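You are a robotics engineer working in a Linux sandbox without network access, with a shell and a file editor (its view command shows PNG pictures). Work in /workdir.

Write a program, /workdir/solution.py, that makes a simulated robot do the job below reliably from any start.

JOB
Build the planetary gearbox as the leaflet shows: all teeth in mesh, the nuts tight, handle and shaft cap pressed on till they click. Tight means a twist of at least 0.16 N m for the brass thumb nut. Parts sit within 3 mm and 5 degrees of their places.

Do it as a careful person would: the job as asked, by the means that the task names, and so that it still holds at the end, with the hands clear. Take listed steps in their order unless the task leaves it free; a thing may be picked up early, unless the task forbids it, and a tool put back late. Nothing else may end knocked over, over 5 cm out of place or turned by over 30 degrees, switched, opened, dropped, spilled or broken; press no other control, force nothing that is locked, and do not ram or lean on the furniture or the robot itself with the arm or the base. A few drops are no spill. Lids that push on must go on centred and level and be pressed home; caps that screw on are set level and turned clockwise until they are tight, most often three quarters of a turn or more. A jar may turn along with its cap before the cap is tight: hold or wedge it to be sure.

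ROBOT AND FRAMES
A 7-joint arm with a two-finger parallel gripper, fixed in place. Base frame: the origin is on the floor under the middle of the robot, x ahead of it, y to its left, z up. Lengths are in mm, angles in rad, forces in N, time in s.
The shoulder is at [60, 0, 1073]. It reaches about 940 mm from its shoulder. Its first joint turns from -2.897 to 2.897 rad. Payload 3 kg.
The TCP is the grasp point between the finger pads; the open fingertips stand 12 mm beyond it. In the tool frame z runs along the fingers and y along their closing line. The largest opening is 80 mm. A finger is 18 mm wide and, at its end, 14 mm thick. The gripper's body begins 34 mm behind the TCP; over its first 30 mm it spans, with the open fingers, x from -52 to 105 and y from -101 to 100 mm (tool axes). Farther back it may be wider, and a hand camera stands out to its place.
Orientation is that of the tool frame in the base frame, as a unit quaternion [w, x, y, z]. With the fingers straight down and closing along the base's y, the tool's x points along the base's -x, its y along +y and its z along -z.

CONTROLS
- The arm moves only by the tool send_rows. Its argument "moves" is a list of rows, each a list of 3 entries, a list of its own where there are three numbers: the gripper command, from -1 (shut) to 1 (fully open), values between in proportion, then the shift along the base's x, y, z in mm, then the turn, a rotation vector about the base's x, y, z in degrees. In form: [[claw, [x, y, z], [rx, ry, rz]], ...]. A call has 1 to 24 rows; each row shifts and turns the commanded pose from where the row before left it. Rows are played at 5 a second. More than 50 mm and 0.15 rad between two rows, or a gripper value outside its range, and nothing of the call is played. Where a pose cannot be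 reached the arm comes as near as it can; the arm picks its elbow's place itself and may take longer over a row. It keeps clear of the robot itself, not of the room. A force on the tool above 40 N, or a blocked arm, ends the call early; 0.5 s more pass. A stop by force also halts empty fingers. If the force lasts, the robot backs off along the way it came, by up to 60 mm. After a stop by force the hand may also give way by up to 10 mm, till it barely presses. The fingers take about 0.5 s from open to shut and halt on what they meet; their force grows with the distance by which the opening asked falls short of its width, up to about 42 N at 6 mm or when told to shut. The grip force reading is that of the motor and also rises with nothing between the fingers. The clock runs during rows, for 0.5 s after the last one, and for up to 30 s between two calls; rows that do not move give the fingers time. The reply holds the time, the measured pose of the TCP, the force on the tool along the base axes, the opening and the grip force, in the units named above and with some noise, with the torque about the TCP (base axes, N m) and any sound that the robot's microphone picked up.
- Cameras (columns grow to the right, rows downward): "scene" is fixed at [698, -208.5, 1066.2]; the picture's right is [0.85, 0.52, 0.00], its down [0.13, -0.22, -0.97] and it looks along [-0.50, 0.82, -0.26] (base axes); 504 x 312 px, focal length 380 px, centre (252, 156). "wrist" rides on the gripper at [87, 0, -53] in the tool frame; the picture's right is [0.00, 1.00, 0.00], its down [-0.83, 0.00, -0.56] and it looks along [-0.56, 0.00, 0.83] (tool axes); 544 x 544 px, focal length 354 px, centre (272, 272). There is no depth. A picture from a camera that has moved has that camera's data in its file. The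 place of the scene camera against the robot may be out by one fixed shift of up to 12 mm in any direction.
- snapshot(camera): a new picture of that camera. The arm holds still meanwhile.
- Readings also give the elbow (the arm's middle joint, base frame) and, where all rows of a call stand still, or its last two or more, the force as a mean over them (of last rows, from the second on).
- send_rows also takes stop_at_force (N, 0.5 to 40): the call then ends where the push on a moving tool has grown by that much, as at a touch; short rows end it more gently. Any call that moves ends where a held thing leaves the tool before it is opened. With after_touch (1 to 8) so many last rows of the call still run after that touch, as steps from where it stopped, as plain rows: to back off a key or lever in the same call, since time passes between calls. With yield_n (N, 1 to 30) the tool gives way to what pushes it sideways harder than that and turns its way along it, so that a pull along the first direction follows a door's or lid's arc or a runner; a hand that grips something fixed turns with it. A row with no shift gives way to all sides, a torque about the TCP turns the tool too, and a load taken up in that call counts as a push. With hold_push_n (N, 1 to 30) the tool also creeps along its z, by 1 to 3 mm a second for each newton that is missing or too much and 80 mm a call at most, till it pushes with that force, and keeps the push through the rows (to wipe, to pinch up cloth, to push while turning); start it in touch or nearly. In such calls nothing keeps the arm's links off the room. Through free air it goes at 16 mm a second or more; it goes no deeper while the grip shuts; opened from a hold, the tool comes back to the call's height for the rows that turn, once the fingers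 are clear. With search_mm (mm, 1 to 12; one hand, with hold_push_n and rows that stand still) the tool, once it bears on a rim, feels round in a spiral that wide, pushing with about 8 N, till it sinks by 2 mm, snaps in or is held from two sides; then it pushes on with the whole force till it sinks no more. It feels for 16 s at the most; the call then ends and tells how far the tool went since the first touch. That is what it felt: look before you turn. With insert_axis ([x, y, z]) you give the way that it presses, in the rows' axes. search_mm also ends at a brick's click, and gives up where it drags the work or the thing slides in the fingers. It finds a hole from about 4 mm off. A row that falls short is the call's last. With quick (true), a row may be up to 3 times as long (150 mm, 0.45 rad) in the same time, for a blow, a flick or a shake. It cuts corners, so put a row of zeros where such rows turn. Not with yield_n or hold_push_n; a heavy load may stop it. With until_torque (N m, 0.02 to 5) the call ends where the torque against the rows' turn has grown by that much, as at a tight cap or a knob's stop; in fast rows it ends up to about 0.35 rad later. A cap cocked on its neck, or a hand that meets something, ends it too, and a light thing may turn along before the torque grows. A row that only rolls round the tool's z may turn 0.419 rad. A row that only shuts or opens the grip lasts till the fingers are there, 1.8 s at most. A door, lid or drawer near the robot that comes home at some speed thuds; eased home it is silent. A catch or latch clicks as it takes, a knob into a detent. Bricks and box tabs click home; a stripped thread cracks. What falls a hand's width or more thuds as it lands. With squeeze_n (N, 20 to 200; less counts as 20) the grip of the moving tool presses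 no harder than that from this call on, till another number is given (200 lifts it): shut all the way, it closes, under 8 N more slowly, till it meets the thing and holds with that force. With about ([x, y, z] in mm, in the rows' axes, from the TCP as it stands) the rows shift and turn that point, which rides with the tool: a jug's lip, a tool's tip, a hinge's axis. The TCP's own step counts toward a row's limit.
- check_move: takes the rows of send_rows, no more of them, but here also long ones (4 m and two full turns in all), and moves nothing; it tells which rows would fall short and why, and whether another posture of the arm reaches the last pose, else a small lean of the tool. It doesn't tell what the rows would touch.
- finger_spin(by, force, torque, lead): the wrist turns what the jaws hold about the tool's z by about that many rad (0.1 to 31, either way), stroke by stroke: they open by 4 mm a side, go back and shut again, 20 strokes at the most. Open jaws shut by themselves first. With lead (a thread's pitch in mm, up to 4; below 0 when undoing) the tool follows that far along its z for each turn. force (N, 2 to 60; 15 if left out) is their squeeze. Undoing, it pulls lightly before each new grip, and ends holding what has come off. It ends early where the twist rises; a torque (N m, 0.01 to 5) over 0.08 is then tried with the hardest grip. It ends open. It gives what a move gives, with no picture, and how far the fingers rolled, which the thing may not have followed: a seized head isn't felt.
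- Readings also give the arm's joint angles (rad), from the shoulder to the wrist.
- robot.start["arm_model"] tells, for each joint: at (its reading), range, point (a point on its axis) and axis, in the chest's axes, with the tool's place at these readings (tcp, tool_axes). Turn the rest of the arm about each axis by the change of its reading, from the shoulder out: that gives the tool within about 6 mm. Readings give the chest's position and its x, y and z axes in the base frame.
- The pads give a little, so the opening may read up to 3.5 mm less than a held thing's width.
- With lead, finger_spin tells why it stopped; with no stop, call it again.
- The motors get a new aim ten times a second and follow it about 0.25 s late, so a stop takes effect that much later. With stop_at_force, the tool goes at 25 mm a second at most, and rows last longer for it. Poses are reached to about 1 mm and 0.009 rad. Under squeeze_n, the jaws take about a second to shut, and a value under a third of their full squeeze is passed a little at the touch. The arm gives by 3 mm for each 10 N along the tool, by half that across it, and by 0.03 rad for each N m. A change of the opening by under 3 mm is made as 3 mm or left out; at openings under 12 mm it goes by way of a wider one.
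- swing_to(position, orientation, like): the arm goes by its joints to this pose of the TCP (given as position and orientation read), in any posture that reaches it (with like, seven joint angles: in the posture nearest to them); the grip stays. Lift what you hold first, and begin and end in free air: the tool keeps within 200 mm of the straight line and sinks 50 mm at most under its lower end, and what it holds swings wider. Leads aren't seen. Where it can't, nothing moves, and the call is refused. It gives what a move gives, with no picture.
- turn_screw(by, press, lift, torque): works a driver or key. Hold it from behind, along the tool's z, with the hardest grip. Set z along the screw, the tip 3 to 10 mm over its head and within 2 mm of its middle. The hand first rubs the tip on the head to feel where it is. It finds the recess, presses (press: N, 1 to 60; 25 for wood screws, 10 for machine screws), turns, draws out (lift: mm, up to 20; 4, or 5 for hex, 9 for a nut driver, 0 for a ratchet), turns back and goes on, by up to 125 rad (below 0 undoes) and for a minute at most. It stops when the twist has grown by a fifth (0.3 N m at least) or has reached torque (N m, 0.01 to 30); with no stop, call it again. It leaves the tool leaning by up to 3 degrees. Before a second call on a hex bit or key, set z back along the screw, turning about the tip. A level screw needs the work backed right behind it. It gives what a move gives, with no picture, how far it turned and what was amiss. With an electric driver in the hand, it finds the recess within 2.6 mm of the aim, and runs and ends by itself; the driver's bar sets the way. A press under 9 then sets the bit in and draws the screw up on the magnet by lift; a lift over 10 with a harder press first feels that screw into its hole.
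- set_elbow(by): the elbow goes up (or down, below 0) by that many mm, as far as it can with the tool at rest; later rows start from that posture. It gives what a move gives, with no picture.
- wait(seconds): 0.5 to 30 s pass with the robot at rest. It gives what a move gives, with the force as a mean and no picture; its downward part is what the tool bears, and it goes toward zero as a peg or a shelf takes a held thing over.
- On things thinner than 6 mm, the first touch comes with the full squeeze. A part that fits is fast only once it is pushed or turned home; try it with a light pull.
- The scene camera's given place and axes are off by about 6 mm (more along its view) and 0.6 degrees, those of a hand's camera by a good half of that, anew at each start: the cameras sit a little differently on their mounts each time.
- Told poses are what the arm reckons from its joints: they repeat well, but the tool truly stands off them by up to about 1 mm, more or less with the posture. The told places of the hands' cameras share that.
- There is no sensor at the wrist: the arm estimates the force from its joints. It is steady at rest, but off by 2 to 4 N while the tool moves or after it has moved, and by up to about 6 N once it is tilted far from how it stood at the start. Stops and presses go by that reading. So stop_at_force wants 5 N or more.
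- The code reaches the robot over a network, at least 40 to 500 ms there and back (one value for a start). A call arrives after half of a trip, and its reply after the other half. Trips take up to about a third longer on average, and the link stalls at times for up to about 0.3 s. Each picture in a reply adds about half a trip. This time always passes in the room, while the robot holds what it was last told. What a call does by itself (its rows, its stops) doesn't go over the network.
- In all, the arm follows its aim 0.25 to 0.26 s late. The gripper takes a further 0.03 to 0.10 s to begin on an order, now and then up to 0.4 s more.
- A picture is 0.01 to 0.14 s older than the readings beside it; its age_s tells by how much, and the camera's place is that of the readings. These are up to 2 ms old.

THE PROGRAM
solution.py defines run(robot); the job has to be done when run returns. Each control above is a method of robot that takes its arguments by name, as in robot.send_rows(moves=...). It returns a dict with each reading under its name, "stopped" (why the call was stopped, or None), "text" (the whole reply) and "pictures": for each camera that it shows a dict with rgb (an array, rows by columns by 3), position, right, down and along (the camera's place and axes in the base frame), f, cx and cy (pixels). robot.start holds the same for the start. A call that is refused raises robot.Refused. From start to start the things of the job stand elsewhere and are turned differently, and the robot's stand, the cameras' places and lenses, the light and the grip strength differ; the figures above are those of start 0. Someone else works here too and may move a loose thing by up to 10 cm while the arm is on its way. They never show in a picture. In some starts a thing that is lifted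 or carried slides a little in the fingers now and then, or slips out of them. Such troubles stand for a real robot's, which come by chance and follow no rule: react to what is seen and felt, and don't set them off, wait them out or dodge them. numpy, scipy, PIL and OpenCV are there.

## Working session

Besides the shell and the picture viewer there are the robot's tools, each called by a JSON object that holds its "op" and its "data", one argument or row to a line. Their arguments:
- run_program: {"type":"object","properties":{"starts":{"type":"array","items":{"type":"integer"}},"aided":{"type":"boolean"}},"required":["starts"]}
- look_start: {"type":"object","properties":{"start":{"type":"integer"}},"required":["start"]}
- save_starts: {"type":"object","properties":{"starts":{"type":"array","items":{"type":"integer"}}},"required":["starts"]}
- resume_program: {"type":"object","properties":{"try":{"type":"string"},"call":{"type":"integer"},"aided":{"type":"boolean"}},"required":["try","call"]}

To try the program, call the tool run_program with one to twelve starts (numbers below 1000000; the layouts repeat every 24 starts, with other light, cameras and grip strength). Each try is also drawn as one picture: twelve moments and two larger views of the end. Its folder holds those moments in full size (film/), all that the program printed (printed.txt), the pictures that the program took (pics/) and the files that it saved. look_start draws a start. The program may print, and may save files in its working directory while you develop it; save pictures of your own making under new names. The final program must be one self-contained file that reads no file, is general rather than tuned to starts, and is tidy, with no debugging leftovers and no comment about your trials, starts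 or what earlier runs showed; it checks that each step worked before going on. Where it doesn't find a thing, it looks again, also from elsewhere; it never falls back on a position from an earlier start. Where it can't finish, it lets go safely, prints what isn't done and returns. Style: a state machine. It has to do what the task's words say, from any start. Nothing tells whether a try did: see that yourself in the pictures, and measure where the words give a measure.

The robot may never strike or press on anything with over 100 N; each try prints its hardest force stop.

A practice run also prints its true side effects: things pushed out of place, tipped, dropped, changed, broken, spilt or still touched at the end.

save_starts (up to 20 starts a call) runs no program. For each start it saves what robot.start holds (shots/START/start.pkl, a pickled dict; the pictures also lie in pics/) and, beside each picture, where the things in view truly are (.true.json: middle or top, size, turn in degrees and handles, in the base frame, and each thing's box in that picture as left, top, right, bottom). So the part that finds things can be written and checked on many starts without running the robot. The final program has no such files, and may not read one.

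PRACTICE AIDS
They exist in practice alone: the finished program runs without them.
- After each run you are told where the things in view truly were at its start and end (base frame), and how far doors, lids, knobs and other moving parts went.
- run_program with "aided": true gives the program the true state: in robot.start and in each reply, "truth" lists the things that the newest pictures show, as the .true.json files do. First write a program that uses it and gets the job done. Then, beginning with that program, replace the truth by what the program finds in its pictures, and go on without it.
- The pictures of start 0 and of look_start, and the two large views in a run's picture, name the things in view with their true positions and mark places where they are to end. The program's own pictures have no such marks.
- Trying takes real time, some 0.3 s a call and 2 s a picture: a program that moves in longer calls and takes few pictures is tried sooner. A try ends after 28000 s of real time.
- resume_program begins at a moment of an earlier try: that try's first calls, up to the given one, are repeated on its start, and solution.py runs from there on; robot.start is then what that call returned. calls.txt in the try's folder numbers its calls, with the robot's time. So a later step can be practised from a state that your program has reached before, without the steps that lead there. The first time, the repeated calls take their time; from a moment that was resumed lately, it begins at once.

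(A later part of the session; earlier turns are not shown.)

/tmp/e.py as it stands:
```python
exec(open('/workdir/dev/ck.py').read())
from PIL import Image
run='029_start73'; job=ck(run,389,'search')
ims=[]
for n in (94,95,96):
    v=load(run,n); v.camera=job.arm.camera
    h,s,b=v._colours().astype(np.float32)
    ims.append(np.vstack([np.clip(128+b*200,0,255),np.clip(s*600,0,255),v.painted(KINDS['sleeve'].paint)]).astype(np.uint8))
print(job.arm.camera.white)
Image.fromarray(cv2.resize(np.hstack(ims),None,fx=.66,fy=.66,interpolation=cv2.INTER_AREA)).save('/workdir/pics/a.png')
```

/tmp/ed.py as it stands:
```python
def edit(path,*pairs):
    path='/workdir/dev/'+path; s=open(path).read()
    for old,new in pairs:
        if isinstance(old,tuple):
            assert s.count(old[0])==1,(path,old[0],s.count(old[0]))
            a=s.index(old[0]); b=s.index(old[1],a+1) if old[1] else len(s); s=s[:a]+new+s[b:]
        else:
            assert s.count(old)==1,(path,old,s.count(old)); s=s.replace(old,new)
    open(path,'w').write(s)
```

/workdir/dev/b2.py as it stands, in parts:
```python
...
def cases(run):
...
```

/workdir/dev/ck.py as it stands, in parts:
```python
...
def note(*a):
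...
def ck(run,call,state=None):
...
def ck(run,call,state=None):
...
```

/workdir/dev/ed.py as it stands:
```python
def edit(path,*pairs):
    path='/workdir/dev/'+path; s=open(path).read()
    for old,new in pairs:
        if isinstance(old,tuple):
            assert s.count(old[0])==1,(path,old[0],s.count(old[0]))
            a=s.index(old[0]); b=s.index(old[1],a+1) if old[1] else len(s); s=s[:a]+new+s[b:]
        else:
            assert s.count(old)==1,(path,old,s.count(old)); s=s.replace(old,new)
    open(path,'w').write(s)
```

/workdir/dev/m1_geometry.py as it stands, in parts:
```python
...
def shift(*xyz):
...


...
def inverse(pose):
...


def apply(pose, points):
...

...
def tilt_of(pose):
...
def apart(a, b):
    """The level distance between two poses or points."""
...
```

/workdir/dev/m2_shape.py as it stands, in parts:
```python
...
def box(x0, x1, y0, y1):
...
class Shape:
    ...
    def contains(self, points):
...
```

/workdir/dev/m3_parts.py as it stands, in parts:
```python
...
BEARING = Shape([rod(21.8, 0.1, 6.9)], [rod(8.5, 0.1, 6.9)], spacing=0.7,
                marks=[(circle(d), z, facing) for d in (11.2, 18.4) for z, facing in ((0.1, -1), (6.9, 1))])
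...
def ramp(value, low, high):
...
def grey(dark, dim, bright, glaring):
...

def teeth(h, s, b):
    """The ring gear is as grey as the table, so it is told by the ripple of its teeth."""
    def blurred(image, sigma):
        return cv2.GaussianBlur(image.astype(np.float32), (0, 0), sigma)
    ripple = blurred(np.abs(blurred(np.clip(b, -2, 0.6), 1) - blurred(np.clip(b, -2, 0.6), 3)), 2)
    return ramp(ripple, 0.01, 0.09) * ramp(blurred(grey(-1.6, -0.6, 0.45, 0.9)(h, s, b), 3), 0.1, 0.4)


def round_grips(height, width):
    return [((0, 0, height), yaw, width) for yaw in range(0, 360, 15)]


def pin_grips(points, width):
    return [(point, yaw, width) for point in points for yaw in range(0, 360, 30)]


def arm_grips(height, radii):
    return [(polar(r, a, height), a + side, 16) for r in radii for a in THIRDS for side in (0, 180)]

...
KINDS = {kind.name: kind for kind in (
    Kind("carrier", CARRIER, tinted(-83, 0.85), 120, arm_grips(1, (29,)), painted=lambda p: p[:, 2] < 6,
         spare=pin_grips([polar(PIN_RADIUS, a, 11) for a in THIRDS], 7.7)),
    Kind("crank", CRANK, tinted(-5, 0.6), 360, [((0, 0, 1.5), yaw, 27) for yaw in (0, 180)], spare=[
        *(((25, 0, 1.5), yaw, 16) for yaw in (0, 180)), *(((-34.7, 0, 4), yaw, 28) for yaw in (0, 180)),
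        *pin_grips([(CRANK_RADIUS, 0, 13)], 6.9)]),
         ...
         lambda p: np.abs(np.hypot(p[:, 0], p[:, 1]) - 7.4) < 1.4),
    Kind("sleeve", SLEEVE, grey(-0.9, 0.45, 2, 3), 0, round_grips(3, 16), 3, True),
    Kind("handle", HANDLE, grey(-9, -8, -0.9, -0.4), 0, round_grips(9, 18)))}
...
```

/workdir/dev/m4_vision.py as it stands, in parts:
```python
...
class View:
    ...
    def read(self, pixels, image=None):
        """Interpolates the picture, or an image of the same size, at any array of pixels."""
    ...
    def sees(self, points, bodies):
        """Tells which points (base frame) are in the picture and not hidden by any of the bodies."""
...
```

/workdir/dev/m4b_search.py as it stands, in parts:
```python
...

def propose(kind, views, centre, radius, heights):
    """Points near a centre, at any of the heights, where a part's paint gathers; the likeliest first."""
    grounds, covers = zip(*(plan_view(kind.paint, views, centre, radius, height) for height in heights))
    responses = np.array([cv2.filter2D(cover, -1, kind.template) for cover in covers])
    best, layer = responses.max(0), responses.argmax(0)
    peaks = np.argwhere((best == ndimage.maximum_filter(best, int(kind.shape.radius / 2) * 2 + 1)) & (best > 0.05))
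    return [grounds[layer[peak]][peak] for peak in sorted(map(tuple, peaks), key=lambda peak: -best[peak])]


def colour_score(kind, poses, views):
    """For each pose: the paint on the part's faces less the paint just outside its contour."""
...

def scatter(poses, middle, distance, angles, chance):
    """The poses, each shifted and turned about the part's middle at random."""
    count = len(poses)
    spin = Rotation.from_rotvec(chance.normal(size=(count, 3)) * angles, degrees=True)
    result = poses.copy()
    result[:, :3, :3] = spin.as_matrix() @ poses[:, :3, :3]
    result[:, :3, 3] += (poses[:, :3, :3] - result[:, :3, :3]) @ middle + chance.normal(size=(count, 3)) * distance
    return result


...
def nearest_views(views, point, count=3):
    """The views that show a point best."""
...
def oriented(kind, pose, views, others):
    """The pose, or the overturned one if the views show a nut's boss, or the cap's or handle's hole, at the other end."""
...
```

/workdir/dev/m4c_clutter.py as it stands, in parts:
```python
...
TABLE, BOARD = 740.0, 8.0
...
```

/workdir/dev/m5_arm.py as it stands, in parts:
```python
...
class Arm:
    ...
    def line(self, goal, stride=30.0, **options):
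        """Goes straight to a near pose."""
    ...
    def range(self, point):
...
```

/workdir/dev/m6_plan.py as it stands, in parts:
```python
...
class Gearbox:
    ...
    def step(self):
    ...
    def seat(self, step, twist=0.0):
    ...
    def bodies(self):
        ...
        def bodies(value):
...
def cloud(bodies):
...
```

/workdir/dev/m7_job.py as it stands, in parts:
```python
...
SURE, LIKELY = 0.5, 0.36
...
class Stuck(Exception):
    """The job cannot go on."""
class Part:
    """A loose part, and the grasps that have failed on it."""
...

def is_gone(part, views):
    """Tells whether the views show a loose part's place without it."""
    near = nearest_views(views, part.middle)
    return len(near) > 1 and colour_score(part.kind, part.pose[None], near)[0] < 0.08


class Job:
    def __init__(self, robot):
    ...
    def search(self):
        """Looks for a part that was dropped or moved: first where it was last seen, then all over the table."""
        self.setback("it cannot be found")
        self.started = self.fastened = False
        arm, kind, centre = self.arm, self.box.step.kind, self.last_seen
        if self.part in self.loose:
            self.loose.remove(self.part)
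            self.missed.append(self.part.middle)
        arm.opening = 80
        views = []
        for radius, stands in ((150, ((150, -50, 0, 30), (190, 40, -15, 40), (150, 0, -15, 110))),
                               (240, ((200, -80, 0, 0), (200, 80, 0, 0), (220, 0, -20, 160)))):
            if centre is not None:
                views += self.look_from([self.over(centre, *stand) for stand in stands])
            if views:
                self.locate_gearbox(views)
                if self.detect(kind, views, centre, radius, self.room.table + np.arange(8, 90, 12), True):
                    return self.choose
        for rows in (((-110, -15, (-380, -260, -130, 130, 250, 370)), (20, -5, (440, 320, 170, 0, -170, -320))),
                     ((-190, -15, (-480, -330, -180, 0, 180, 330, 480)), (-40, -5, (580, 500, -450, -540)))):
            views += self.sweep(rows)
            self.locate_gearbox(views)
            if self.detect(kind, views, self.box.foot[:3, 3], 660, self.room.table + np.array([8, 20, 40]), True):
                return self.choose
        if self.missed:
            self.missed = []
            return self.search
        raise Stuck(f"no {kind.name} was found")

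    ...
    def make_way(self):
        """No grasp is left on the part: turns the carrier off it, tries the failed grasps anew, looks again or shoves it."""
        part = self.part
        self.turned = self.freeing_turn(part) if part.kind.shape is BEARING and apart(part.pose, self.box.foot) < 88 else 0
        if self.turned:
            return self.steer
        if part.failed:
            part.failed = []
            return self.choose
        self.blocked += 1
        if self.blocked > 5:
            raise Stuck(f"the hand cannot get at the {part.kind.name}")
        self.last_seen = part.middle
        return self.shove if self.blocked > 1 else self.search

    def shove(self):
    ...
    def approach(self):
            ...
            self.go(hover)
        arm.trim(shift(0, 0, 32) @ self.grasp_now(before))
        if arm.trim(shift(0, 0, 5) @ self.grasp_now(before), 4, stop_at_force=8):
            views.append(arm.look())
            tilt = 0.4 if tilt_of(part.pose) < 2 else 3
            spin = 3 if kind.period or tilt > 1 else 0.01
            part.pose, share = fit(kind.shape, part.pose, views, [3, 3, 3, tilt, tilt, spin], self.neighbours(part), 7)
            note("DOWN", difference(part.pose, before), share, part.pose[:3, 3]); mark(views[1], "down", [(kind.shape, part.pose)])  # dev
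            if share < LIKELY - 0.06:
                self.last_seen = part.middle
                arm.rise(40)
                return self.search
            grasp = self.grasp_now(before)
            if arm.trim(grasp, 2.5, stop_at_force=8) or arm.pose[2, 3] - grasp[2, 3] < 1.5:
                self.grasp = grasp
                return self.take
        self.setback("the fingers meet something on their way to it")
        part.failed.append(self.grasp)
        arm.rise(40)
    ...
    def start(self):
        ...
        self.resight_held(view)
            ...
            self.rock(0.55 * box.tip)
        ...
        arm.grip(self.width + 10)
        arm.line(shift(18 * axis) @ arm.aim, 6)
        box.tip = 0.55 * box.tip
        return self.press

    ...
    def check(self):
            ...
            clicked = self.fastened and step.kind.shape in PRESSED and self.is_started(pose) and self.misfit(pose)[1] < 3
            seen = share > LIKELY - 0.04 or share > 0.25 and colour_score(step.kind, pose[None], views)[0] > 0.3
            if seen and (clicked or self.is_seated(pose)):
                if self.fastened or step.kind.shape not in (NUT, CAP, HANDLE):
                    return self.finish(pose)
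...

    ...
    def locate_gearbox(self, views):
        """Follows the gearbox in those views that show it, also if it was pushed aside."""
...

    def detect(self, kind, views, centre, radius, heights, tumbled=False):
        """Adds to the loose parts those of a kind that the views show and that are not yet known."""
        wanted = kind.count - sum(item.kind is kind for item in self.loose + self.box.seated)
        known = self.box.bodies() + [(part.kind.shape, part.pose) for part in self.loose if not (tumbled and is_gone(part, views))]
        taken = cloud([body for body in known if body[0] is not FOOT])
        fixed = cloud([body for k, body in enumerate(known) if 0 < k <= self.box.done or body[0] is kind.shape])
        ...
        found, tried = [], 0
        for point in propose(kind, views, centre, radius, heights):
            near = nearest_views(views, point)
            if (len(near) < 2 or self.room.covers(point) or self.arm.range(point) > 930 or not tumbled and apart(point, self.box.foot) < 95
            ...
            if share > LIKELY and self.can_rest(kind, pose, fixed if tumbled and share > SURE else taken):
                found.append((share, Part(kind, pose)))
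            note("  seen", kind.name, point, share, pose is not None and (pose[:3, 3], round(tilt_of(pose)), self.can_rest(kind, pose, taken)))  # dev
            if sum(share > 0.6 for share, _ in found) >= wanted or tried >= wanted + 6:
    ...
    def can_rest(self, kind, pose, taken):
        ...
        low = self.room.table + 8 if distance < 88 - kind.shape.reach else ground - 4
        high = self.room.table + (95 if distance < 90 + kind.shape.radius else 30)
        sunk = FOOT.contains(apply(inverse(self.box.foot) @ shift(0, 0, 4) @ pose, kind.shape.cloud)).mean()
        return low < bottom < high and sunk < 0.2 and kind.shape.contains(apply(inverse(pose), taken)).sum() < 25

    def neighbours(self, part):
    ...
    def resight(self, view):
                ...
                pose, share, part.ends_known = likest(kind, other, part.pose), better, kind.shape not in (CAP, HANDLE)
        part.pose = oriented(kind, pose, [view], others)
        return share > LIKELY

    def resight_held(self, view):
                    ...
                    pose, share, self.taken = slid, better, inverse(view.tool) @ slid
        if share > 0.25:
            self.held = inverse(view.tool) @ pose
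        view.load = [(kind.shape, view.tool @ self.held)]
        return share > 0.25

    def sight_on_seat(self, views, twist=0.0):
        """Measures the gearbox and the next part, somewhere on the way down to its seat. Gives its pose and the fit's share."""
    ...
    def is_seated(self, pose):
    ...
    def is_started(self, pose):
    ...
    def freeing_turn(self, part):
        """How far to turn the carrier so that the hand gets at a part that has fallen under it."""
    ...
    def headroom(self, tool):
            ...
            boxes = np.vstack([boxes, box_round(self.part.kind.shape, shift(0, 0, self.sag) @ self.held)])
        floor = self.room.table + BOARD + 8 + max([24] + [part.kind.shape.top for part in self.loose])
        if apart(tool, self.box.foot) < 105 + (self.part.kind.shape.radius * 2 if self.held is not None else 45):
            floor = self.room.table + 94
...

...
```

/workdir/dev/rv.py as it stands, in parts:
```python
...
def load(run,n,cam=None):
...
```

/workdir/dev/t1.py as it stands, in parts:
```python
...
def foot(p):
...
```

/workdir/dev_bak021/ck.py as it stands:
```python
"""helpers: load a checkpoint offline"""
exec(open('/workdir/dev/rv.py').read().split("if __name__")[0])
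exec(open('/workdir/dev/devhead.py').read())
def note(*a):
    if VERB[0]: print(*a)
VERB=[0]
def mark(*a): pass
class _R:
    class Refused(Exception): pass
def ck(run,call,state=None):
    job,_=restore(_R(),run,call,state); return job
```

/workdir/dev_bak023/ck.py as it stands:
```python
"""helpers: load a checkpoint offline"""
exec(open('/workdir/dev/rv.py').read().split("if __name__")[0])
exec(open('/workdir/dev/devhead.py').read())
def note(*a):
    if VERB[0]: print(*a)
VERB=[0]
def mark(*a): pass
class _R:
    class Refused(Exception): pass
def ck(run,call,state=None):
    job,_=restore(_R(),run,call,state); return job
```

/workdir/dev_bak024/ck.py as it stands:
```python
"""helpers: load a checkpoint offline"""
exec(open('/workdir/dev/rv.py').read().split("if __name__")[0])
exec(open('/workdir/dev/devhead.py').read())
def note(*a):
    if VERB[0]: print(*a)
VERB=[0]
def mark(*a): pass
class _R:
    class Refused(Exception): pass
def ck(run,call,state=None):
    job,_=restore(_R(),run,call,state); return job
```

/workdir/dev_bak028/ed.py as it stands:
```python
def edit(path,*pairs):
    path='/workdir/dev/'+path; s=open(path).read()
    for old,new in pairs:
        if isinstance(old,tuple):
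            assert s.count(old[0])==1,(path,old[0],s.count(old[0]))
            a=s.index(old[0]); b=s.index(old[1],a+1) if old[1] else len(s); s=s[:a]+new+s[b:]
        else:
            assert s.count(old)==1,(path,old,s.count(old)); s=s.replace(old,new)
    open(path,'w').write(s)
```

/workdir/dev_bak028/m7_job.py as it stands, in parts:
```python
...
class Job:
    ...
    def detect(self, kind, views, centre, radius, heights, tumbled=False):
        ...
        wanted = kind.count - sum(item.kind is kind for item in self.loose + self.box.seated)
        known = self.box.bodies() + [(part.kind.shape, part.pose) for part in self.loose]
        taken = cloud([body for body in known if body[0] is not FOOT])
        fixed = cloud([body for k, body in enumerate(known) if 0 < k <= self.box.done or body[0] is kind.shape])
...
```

View /workdir/pics/a.png

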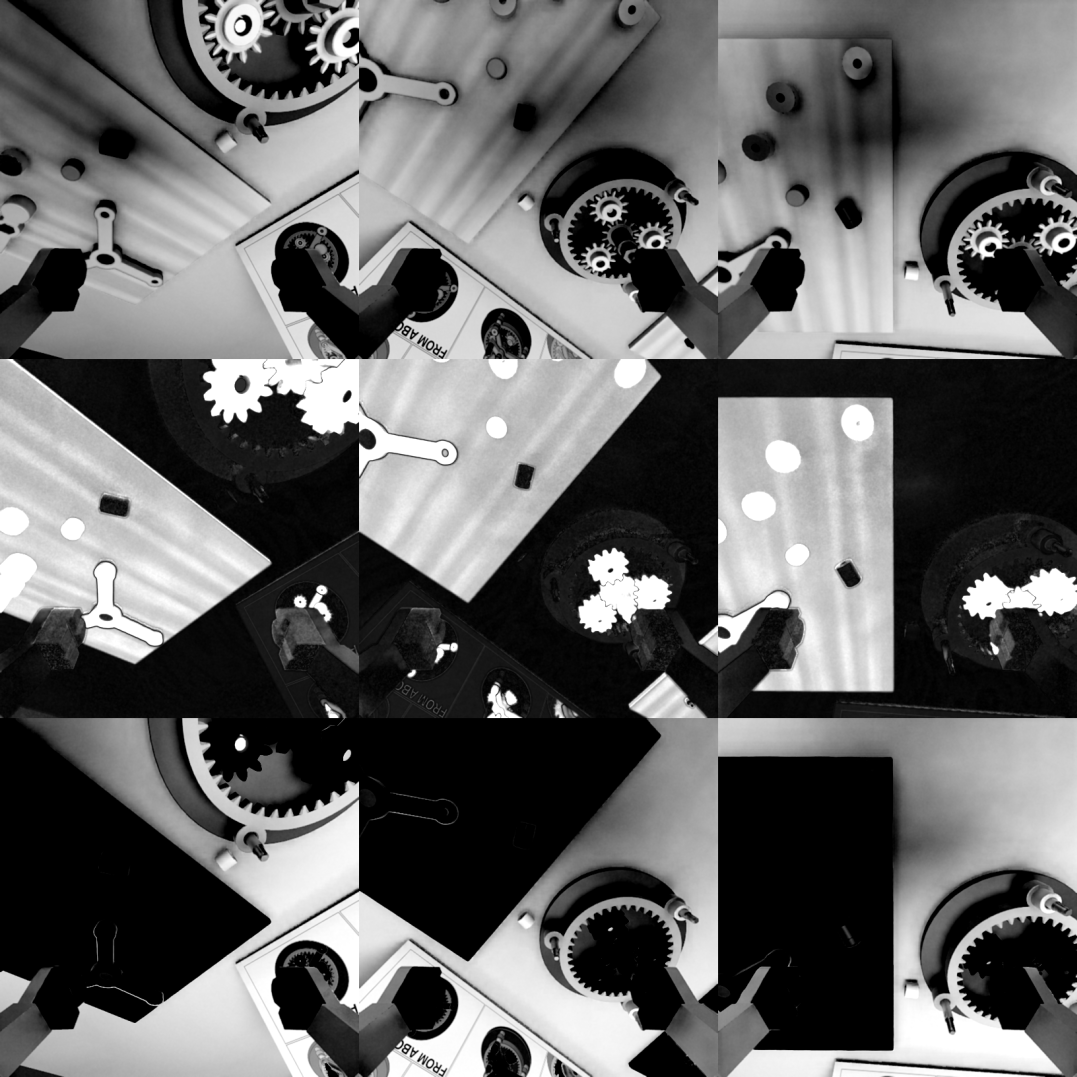

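```bash
cd /workdir; cat > dev/cases.py <<'EOF'
"""collect (run, search call, views, true middle) from the logs -> dev/cases.pkl"""
exec(open('/workdir/dev/ck.py').read())
out=[]
for d in sorted(glob.glob('/workdir/runs/027_*')+glob.glob('/workdir/runs/025_*')+glob.glob('/workdir/runs/029_*')):
    run=d.split('/')[-1]; L=open(d+'/log.txt').read().split('\n')
    S=[(i,l.split()[1],l.split()[2],int(l.split()[-1])) for i,l in enumerate(L) if l.startswith('=====')]
    for k,(i,state,kind,call) in enumerate(S):
        if state!='search' or S[k-1][1] in('search',) : continue
        nxt=next((s for s in S[k+1:] if s[1] in('take','shove','next_one','withdraw')),None)
        vs=[int(l.split()[1]) for l in L[i:i+14] if l.startswith('VIEW')][:3]
        if not nxt or len(vs)<3: continue
        try:
            job=ck(run,call,'search')
            if job.last_seen is None: continue
            if run=='029_start73' and call==389: true=np.array([507.,481,747])
            elif run=='029_start73' and call==407: true=np.array([525.,497,747])
            elif nxt[1]!='take': continue
            else: true=ck(run,nxt[3],'take').part.middle
        except Exception as e: continue
        if any(np.linalg.norm(p.middle-true)<8 for p in job.loose if p.kind.name==kind and p is not job.part): continue
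        if apart(true,job.last_seen)>150: continue
        out.append((run,call,kind,vs,true))
pickle.dump(out,open('/workdir/dev/cases.pkl','wb'))
import collections; print(len(out),collections.Counter(c[2] for c in out))
EOF
python dev/cases.py
cat > dev/ev.py <<'EOF'
"""ev.py part nparts kinds... : replay the first stage of the logged searches"""
exec(open('/workdir/dev/ck.py').read())
import time
cv2.setNumThreads(1)
C=[c for c in pickle.load(open('/workdir/dev/cases.pkl','rb')) if len(sys.argv)<4 or c[2] in sys.argv[3:]][int(sys.argv[1])::int(sys.argv[2])]
for run,call,name,vs,true in C:
    job=ck(run,call,'search'); kind=KINDS[name]; views=[load(run,n,job.arm.camera) for n in vs]; t=time.time()
    if job.part in job.loose: job.loose.remove(job.part)
    job.missed=[]; H=job.room.table+np.arange(8,90,12)
    job.locate_gearbox(views)
    P=propose(kind,views,job.last_seen,150,H); rank=next((k for k,p in enumerate(P) if np.linalg.norm(p-true)<(14 if kind.shape.radius<25 else 30)),-1)
    new=job.detect(kind,views,job.last_seen,150,H,True)
    err=min([np.linalg.norm(p.middle-true) for p in new],default=-1)
    print('ok  ' if 0<=err<8 else 'NONE' if err<0 else 'BAD ',run,call,name,vs[0],'z%.0f'%true[2],'foot%.0f'%apart(true,job.box.foot),'rank',rank,'err %.1f'%err,'%.0fs'%(time.time()-t),flush=True)
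EOF
export OMP_NUM_THREADS=1 OPENBLAS_NUM_THREADS=1; (python dev/ev.py 0 2 sleeve > /tmp/a0.txt & python dev/ev.py 1 2 sleeve > /tmp/a1.txt; wait); cat /tmp/a0.txt /tmp/a1.txt | sort -k2,3
```

```text
145 Counter({'cap': 16, 'planet': 15, 'handle': 15, 'nut': 14, 'carrier': 14, 'bearing': 14, 'ring': 13, 'bridge': 11, 'collar': 10, 'crank': 9, 'sleeve': 7, 'sun': 7})
ok   025_start33 340 sleeve 77 z755 foot150 rank 0 err 0.7 1s
ok   027_start101 330 sleeve 91 z755 foot288 rank 2 err 0.4 1s
ok   027_start104 578 sleeve 139 z760 foot74 rank 1 err 0.6 1s
ok   027_start49 631 sleeve 159 z754 foot177 rank 0 err 1.0 1s
ok   027_start99 180 sleeve 51 z755 foot333 rank 1 err 0.6 1s
ok   029_start98 353 sleeve 84 z754 foot429 rank 2 err 0.8 1s
BAD  029_start73 407 sleeve 100 z747 foot113 rank 102 err 101.3 2s
```

```bash
cd /workdir; cat > /tmp/e1.py <<'EOF'
exec(open('/workdir/dev/ed.py').read())
edit('m3_parts.py',
('''def teeth(h, s, b):
    """The ring gear is as grey as the table, so it is told by the ripple of its teeth."""
    def blurred(image, sigma):
        return cv2.GaussianBlur(image.astype(np.float32), (0, 0), sigma)
''','''def blurred(image, sigma):
    return cv2.GaussianBlur(image.astype(np.float32), (0, 0), sigma)


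def white(h, s, b):
    """A sleeve is the only light grey on a board; on the grey table it is a patch brighter than the rest."""
    light = grey(-0.7, -0.3, 2, 3)(h, s, b)
    plenty = blurred(light, 24)
    brighter = light * ramp(b - blurred(light * b, 24) / (plenty + 0.001), 0.03, 0.22)
    on_table = ramp(plenty, 0.25, 0.5)
    return on_table * brighter + (1 - on_table) * grey(-0.9, 0.45, 2, 3)(h, s, b)


def teeth(h, s, b):
    """The ring gear is as grey as the table, so it is told by the ripple of its teeth."""
'''),
('SLEEVE, grey(-0.9, 0.45, 2, 3), 0','SLEEVE, white, 0'))
EOF
python /tmp/e1.py; python /tmp/e.py; export OMP_NUM_THREADS=1 OPENBLAS_NUM_THREADS=1; (python dev/ev.py 0 2 sleeve > /tmp/a0.txt & python dev/ev.py 1 2 sleeve > /tmp/a1.txt; wait); cat /tmp/a0.txt /tmp/a1.txt | sort -k2,3
```

```text
[129. 126. 117.]
ok   025_start33 340 sleeve 77 z755 foot150 rank 0 err 0.7 1s
ok   027_start101 330 sleeve 91 z755 foot288 rank 2 err 0.4 2s
ok   027_start104 578 sleeve 139 z760 foot74 rank 2 err 0.6 1s
ok   027_start99 180 sleeve 51 z755 foot333 rank 2 err 0.6 1s
ok   029_start73 407 sleeve 100 z747 foot113 rank 2 err 1.2 3s
ok   029_start98 353 sleeve 84 z754 foot429 rank 1 err 0.9 1s
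BAD  027_start49 631 sleeve 159 z754 foot177 rank 1 err 108.4 1s
```

View /workdir/pics/a.png

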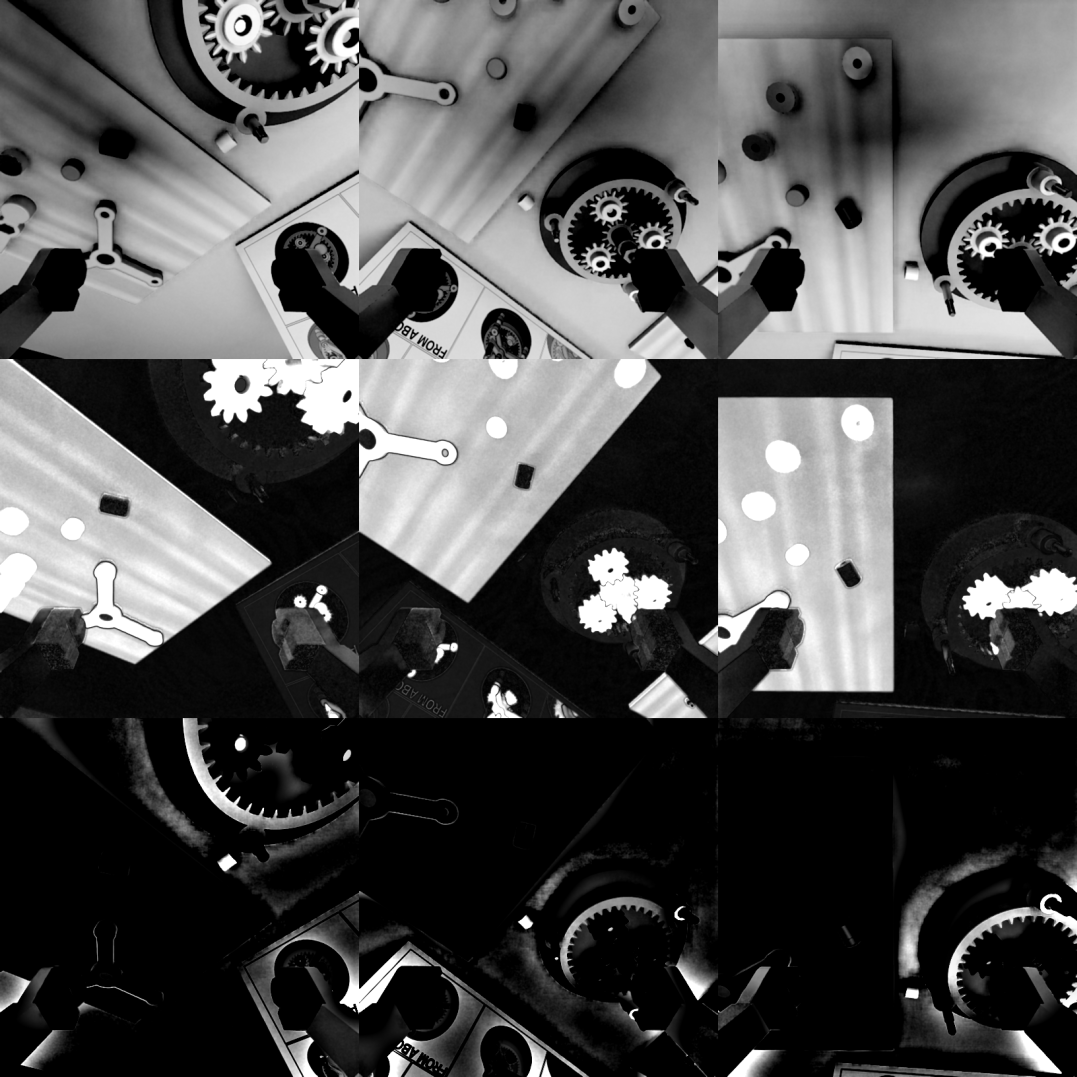

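```bash
cd /workdir; cat > /tmp/e1.py <<'EOF'
exec(open('/workdir/dev/ed.py').read())
edit('m3_parts.py',
('''    plenty = blurred(light, 24)
    brighter = light * ramp(b - blurred(light * b, 24) / (plenty + 0.001), 0.03, 0.22)
    on_table = ramp(plenty, 0.25, 0.5)
    return on_table * brighter + (1 - on_table) * grey(-0.9, 0.45, 2, 3)(h, s, b)
''','''    on_table, unshaded = ramp(blurred(light, 24), 0.25, 0.5), light
    for _ in range(2):
        excess = b - blurred(unshaded * b, 24) / (blurred(unshaded, 24) + 0.001)
        unshaded = light * ramp(excess, -0.15, 0)
    return on_table * light * ramp(excess, 0.02, 0.2) + (1 - on_table) * grey(-0.9, 0.45, 2, 3)(h, s, b)
'''))
edit('m4b_search.py',
('''def propose(kind, views, centre, radius, heights):
    """Points near a centre, at any of the heights, where a part's paint gathers; the likeliest first."""
''','''def propose(kind, views, centre, radius, heights, ceiling=lambda points: np.inf):
    """Points near a centre, at any of the heights under a ceiling, where a part's paint gathers; likeliest first."""
'''),
('''    responses = np.array([cv2.filter2D(cover, -1, kind.template) for cover in covers])
''','''    responses = np.array([cv2.filter2D(cover, -1, kind.template) * (ground[..., 2] < ceiling(ground))
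                          for ground, cover in zip(grounds, covers)])
'''),
('''def scatter(poses''','''def is_seen(kind, pose, views, share, enough):
    """Tells whether a fit is the part: by the share of its edges, or in deep shade, where edges fade, by its paint."""
    return share > enough or share > 0.15 and colour_score(kind, pose[None], views)[0] > (0.3 if share > 0.25 else 0.5)


def scatter(poses'''))
edit('m7_job.py',
('''        arm.line(shift(18 * axis) @ arm.aim, 6)
''','''        arm.line(shift(max(18, step.kind.shape.top + 6) * axis) @ arm.aim, 6)
'''),
('''        known = self.box.bodies() + [(part.kind.shape, part.pose) for part in self.loose if not (tumbled and is_gone(part, views))]
''','''        known = self.box.bodies() + [(part.kind.shape, part.pose) for part in self.loose]
'''),
('''        for point in propose(kind, views, centre, radius, heights):
''','''        for point in propose(kind, views, centre, radius, heights, lambda p: self.ceiling(kind, p) + kind.shape.reach):
'''),
('''                found.append((share, Part(kind, pose)))
''','''                shown = np.mean([view.sees(apply(pose, kind.shape.cloud[::7]), others) for view in near])
                found.append((share * min(1, 0.5 + shown), Part(kind, pose)))
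'''),
('''        high = self.room.table + (95 if distance < 90 + kind.shape.radius else 30)
''',''),
('''        return low < bottom < high and sunk < 0.2 and kind.shape.contains(apply(inverse(pose), taken)).sum() < 25
''','''        shared = kind.shape.contains(apply(inverse(pose), taken)).sum()
        return low < bottom < self.ceiling(kind, middle) and sunk < 0.2 and shared < 25

    def ceiling(self, kind, points):
        """The greatest height at which a part's underside can rest at each of the points."""
        distances = np.linalg.norm(points[..., :2] - self.box.foot[:2, 3], axis=-1)
        return self.room.table + np.where(distances < 90 + kind.shape.radius, 95, 30)
'''),
('''        part.pose = oriented(kind, pose, [view], others)
        return share > LIKELY
''','''        part.pose = oriented(kind, pose, [view], others)
        return is_seen(kind, pose, [view], share, LIKELY)
'''),
('''            if share < LIKELY - 0.06:
                self.last_seen = part.middle
''','''            if not is_seen(kind, part.pose, views, share, LIKELY - 0.06):
                self.last_seen = part.middle
'''),
('''        if share > 0.25:
            self.held = inverse(view.tool) @ pose
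        view.load = [(kind.shape, view.tool @ self.held)]
        return share > 0.25
''','''        seen = is_seen(kind, pose, [view], share, 0.25)
        if seen:
            self.held = inverse(view.tool) @ pose
        view.load = [(kind.shape, view.tool @ self.held)]
        return seen
'''),
('''            seen = share > LIKELY - 0.04 or share > 0.25 and colour_score(step.kind, pose[None], views)[0] > 0.3
            if seen and (clicked or self.is_seated(pose)):
''','''            if is_seen(step.kind, pose, views, share, LIKELY - 0.04) and (clicked or self.is_seated(pose)):
'''),
('''        floor = self.room.table + BOARD + 8 + max([24] + [part.kind.shape.top for part in self.loose])
''','''        floor = self.room.table + BOARD + 8 + max([24] + [step.kind.shape.top for step in self.box.steps[self.box.done:]])
'''),
('''        return self.shove if self.blocked > 1 else self.search
''','''        on_peg = tilt_of(part.pose) < 3 and 2 < part.pose[2, 3] - self.room.table - BOARD and not fallen
        return self.shove if self.blocked > 1 and not on_peg else self.search
'''),
('''        part = self.part
        self.turned = self.freeing_turn(part) if part.kind.shape is BEARING and apart(part.pose, self.box.foot) < 88 else 0
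''','''        part, fallen = self.part, apart(self.part.pose, self.box.foot) < 88
        self.turned = self.freeing_turn(part) if part.kind.shape is BEARING and fallen else 0
'''),
('''            if views:
                self.locate_gearbox(views)
                if self.detect(kind, views, centre, radius, self.room.table + np.arange(8, 90, 12), True):
                    return self.choose
''','''            if views:
                self.locate_gearbox(views)
                if self.find_on_seat(views) or self.find_near(views, centre, radius):
                    return self.choose
'''),
('''            if self.detect(kind, views, self.box.foot[:3, 3], 660, self.room.table + np.array([8, 20, 40]), True):
                return self.choose
''','''            heights = self.room.table + np.array([8, 20, 40])
            if self.detect(self.box.step.kind, views, self.box.foot[:3, 3], 660, heights, True) or self.find_on_seat(views):
                return self.choose
'''),
('''        arm, kind, centre = self.arm, self.box.step.kind, self.last_seen
''','''        arm, centre = self.arm, self.last_seen
'''),
('''        raise Stuck(f"no {kind.name} was found")''','''        raise Stuck(f"no {self.box.step.kind.name} was found")'''),
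('''    def detect(self, kind,''','''    def find_on_seat(self, views):
        """Tells whether the missing part is on its own seat after all."""
        kind, near = self.box.step.kind, nearest_views(views, self.box.seat(self.box.step)[:3, 3], 2)
        if len(near) < 2:
            return False
        pose, share = self.sight_on_seat(near)
        found = share > SURE - 0.05 and colour_score(kind, pose[None], near)[0] > 0.25
        if found and (self.is_started(pose) or self.is_seated(pose)):
            self.loose.append(Part(kind, pose))
            return True
        return False

    def find_near(self, views, centre, radius):
        """Looks for the missing part round a point, and for others that have left their places there."""
        gone = [part for part in self.loose if apart(part.middle, centre) < 120 and part.is_gone(views)]
        note("GONE", [(part.kind.name, part.middle) for part in gone])  # dev
        self.loose = [part for part in self.loose if part not in gone]
        kinds = dict.fromkeys([self.box.step.kind] + [part.kind for part in gone])
        return [self.detect(kind, views, centre, radius, self.room.table + np.arange(8, 90, 12), True) for kind in kinds][0]

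    def detect(self, kind,'''),
('''

def is_gone(part, views):
    """Tells whether the views show a loose part's place without it."""
    near = nearest_views(views, part.middle)
    return len(near) > 1 and colour_score(part.kind, part.pose[None], near)[0] < 0.08
''','''
    def is_gone(self, views):
        """Tells whether the views show the part's place without it."""
        near = nearest_views(views, self.middle)
        return len(near) > 1 and colour_score(self.kind, self.pose[None], near)[0] < 0.08
'''))
EOF
python /tmp/e1.py; grep -n "sight_on_seat(\[arm.look" -A4 dev/m7_job.py
cat > /tmp/e.py <<'EOF'
exec(open('/workdir/dev/ck.py').read())
cv2.setNumThreads(1)
C=pickle.load(open('/workdir/dev/cases.pkl','rb'))[int(sys.argv[1])::2]
import collections; R=collections.defaultdict(list)
for run,call,name,vs,true in C:
    if not run.startswith(('025','029')) and call>300: continue
    job=ck(run,call,'search'); views=[load(run,n,job.arm.camera) for n in vs]
    for p in job.loose:
        near=nearest_views(views,p.middle)
        if p is not job.part and apart(p.middle,job.last_seen)<120 and len(near)>1:
            R[p.kind.name].append((round(float(colour_score(p.kind,p.pose[None],near)[0]),2),run[1:3]+'/'+run[9:],vs[0]))
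for k,r in R.items(): r.sort(); print(k,len(r),'median',r[len(r)//2][0],r[:5])
EOF
export OMP_NUM_THREADS=1 OPENBLAS_NUM_THREADS=1; (python /tmp/e.py 0 > /tmp/a0.txt & python /tmp/e.py 1 > /tmp/a1.txt; wait); cat /tmp/a0.txt /tmp/a1.txt | sort
```

```text
415:        pose, share = self.sight_on_seat([arm.look()])
416-        if share < LIKELY or not self.is_started(pose):
417-            self.last_seen = pose[:3, 3]
418-            return self.search
419-        self.seated_tool = box.seat(step, place[1]) @ inverse(self.last_held)
--
484:        pose, share = self.sight_on_seat([arm.look()])
485-        aside, height, tilt = self.misfit(pose)
486-        if share < LIKELY - 0.06 or aside > 2.8 or tilt > 20:
487-            self.last_seen = pose[:3, 3]
488-            return self.search
bearing 13 median 0.95 [(-0.09, '29/80', 30), (-0.03, '29/80', 30), (0.0, '29/103', 25), (0.0, '29/75', 38), (0.88, '27/107', 66)]
bearing 13 median 0.96 [(-0.04, '29/80', 34), (0.0, '29/103', 29), (0.0, '29/77', 29), (0.0, '29/77', 29), (0.91, '27/48', 47)]
cap 5 median 0.7 [(0.22, '29/98', 108), (0.7, '27/101', 55), (0.7, '27/106', 33), (0.7, '27/48', 19), (0.72, '27/48', 54)]
cap 6 median 0.7 [(0.57, '27/99', 51), (0.66, '27/101', 62), (0.68, '27/49', 71), (0.7, '25/53', 83), (0.72, '29/83', 125)]
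carrier 5 median 0.8 [(0.43, '27/99', 81), (0.49, '27/101', 19), (0.8, '27/107', 45), (0.81, '27/107', 66), (0.88, '29/98', 18)]
carrier 5 median 0.87 [(0.68, '27/107', 26), (0.78, '27/107', 52), (0.87, '29/78', 18), (0.88, '25/50', 18), (0.9, '29/73', 18)]
collar 1 median 0.09 [(0.09, '27/101', 19)]
collar 1 median 0.79 [(0.79, '27/48', 47)]
crank 2 median 0.83 [(0.77, '29/98', 84), (0.83, '25/28', 105)]
crank 3 median 0.75 [(0.5, '27/106', 47), (0.75, '27/101', 55), (0.83, '29/103', 121)]
handle 4 median 0.34 [(0.27, '27/49', 56), (0.33, '27/104', 41), (0.34, '27/106', 62), (0.41, '27/106', 33)]
handle 8 median 0.39 [(0.0, '27/49', 71), (0.13, '29/103', 148), (0.16, '29/98', 84), (0.38, '25/33', 77), (0.39, '27/49', 34)]
nut 11 median 0.71 [(0.17, '27/104', 56), (0.54, '27/99', 51), (0.57, '27/104', 56), (0.65, '25/33', 77), (0.69, '27/99', 51)]
nut 17 median 0.8 [(0.13, '29/98', 108), (0.32, '27/106', 33), (0.5, '27/106', 62), (0.58, '27/104', 63), (0.66, '27/102', 48)]
planet 13 median 0.06 [(-0.16, '29/103', 25), (-0.07, '29/103', 25), (0.0, '29/75', 38), (0.01, '29/77', 44), (0.01, '29/77', 44)]
planet 16 median 0.06 [(-0.15, '29/103', 74), (-0.04, '29/103', 29), (-0.01, '29/75', 78), (0.0, '29/75', 51), (-0.0, '29/75', 51)]
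ring 1 median 0.0 [(0.0, '29/103', 29)]
ring 2 median -0.01 [(-0.04, '29/80', 52), (-0.01, '29/80', 30)]
sleeve 15 median 0.42 [(-0.04, '27/49', 71), (-0.01, '27/49', 71), (0.0, '27/102', 40), (0.1, '27/104', 56), (0.35, '27/101', 62)]
sleeve 22 median 0.42 [(-0.05, '27/49', 56), (-0.0, '27/102', 48), (0.0, '27/102', 77), (0.23, '27/101', 55), (0.24, '27/99', 31)]
sun 3 median 0.69 [(0.58, '27/104', 56), (0.69, '27/102', 40), (0.7, '27/102', 56)]
sun 9 median 0.66 [(0.31, '27/106', 47), (0.5, '27/106', 33), (0.59, '27/48', 19), (0.6, '27/106', 62), (0.66, '27/49', 56)]
```

```bash
cd /workdir && ls && ls dev && wc -l dev/m*.py
```

```text
dev
dev_bak021
dev_bak023
dev_bak024
dev_bak025
dev_bak028
pics
runs
shots
solution.py
start0
b1.py
b2.py
build.py
cal0.pkl
cases.pkl
cases.py
ck.py
colstat.py
core.py
devhead.py
dt.py
ed.py
ev.py
fit0.pkl
label.py
labels.pkl
lg.py
lib0.py
m1_geometry.py
m2_shape.py
m3_parts.py
m4_vision.py
m4b_search.py
m4c_clutter.py
m5_arm.py
m6_plan.py
m7_job.py
mon.sh
mont.py
nd.py
rv.py
shapefit.py
st.py
t1.py
t10.py
t11.py
t12.py
t13.py
t14.py
t15.py
t16.py
t17.py
t18.py
t19.py
t2.py
t3.py
t4.py
t5.py
t6.py
t7.py
t8.py
t9.py
tw.py
x1.py
x10.py
x11.py
x12.py
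x2.py
x3.py
x4.py
x5.py
x6.py
x7.py
x8.py
x9.py
   102 dev/m1_geometry.py
   124 dev/m2_shape.py
   180 dev/m3_parts.py
   288 dev/m4_vision.py
   156 dev/m4b_search.py
    92 dev/m4c_clutter.py
   167 dev/m5_arm.py
   280 dev/m6_plan.py
  1131 dev/m7_job.py
     6 dev/mont.py
  2526 total
```

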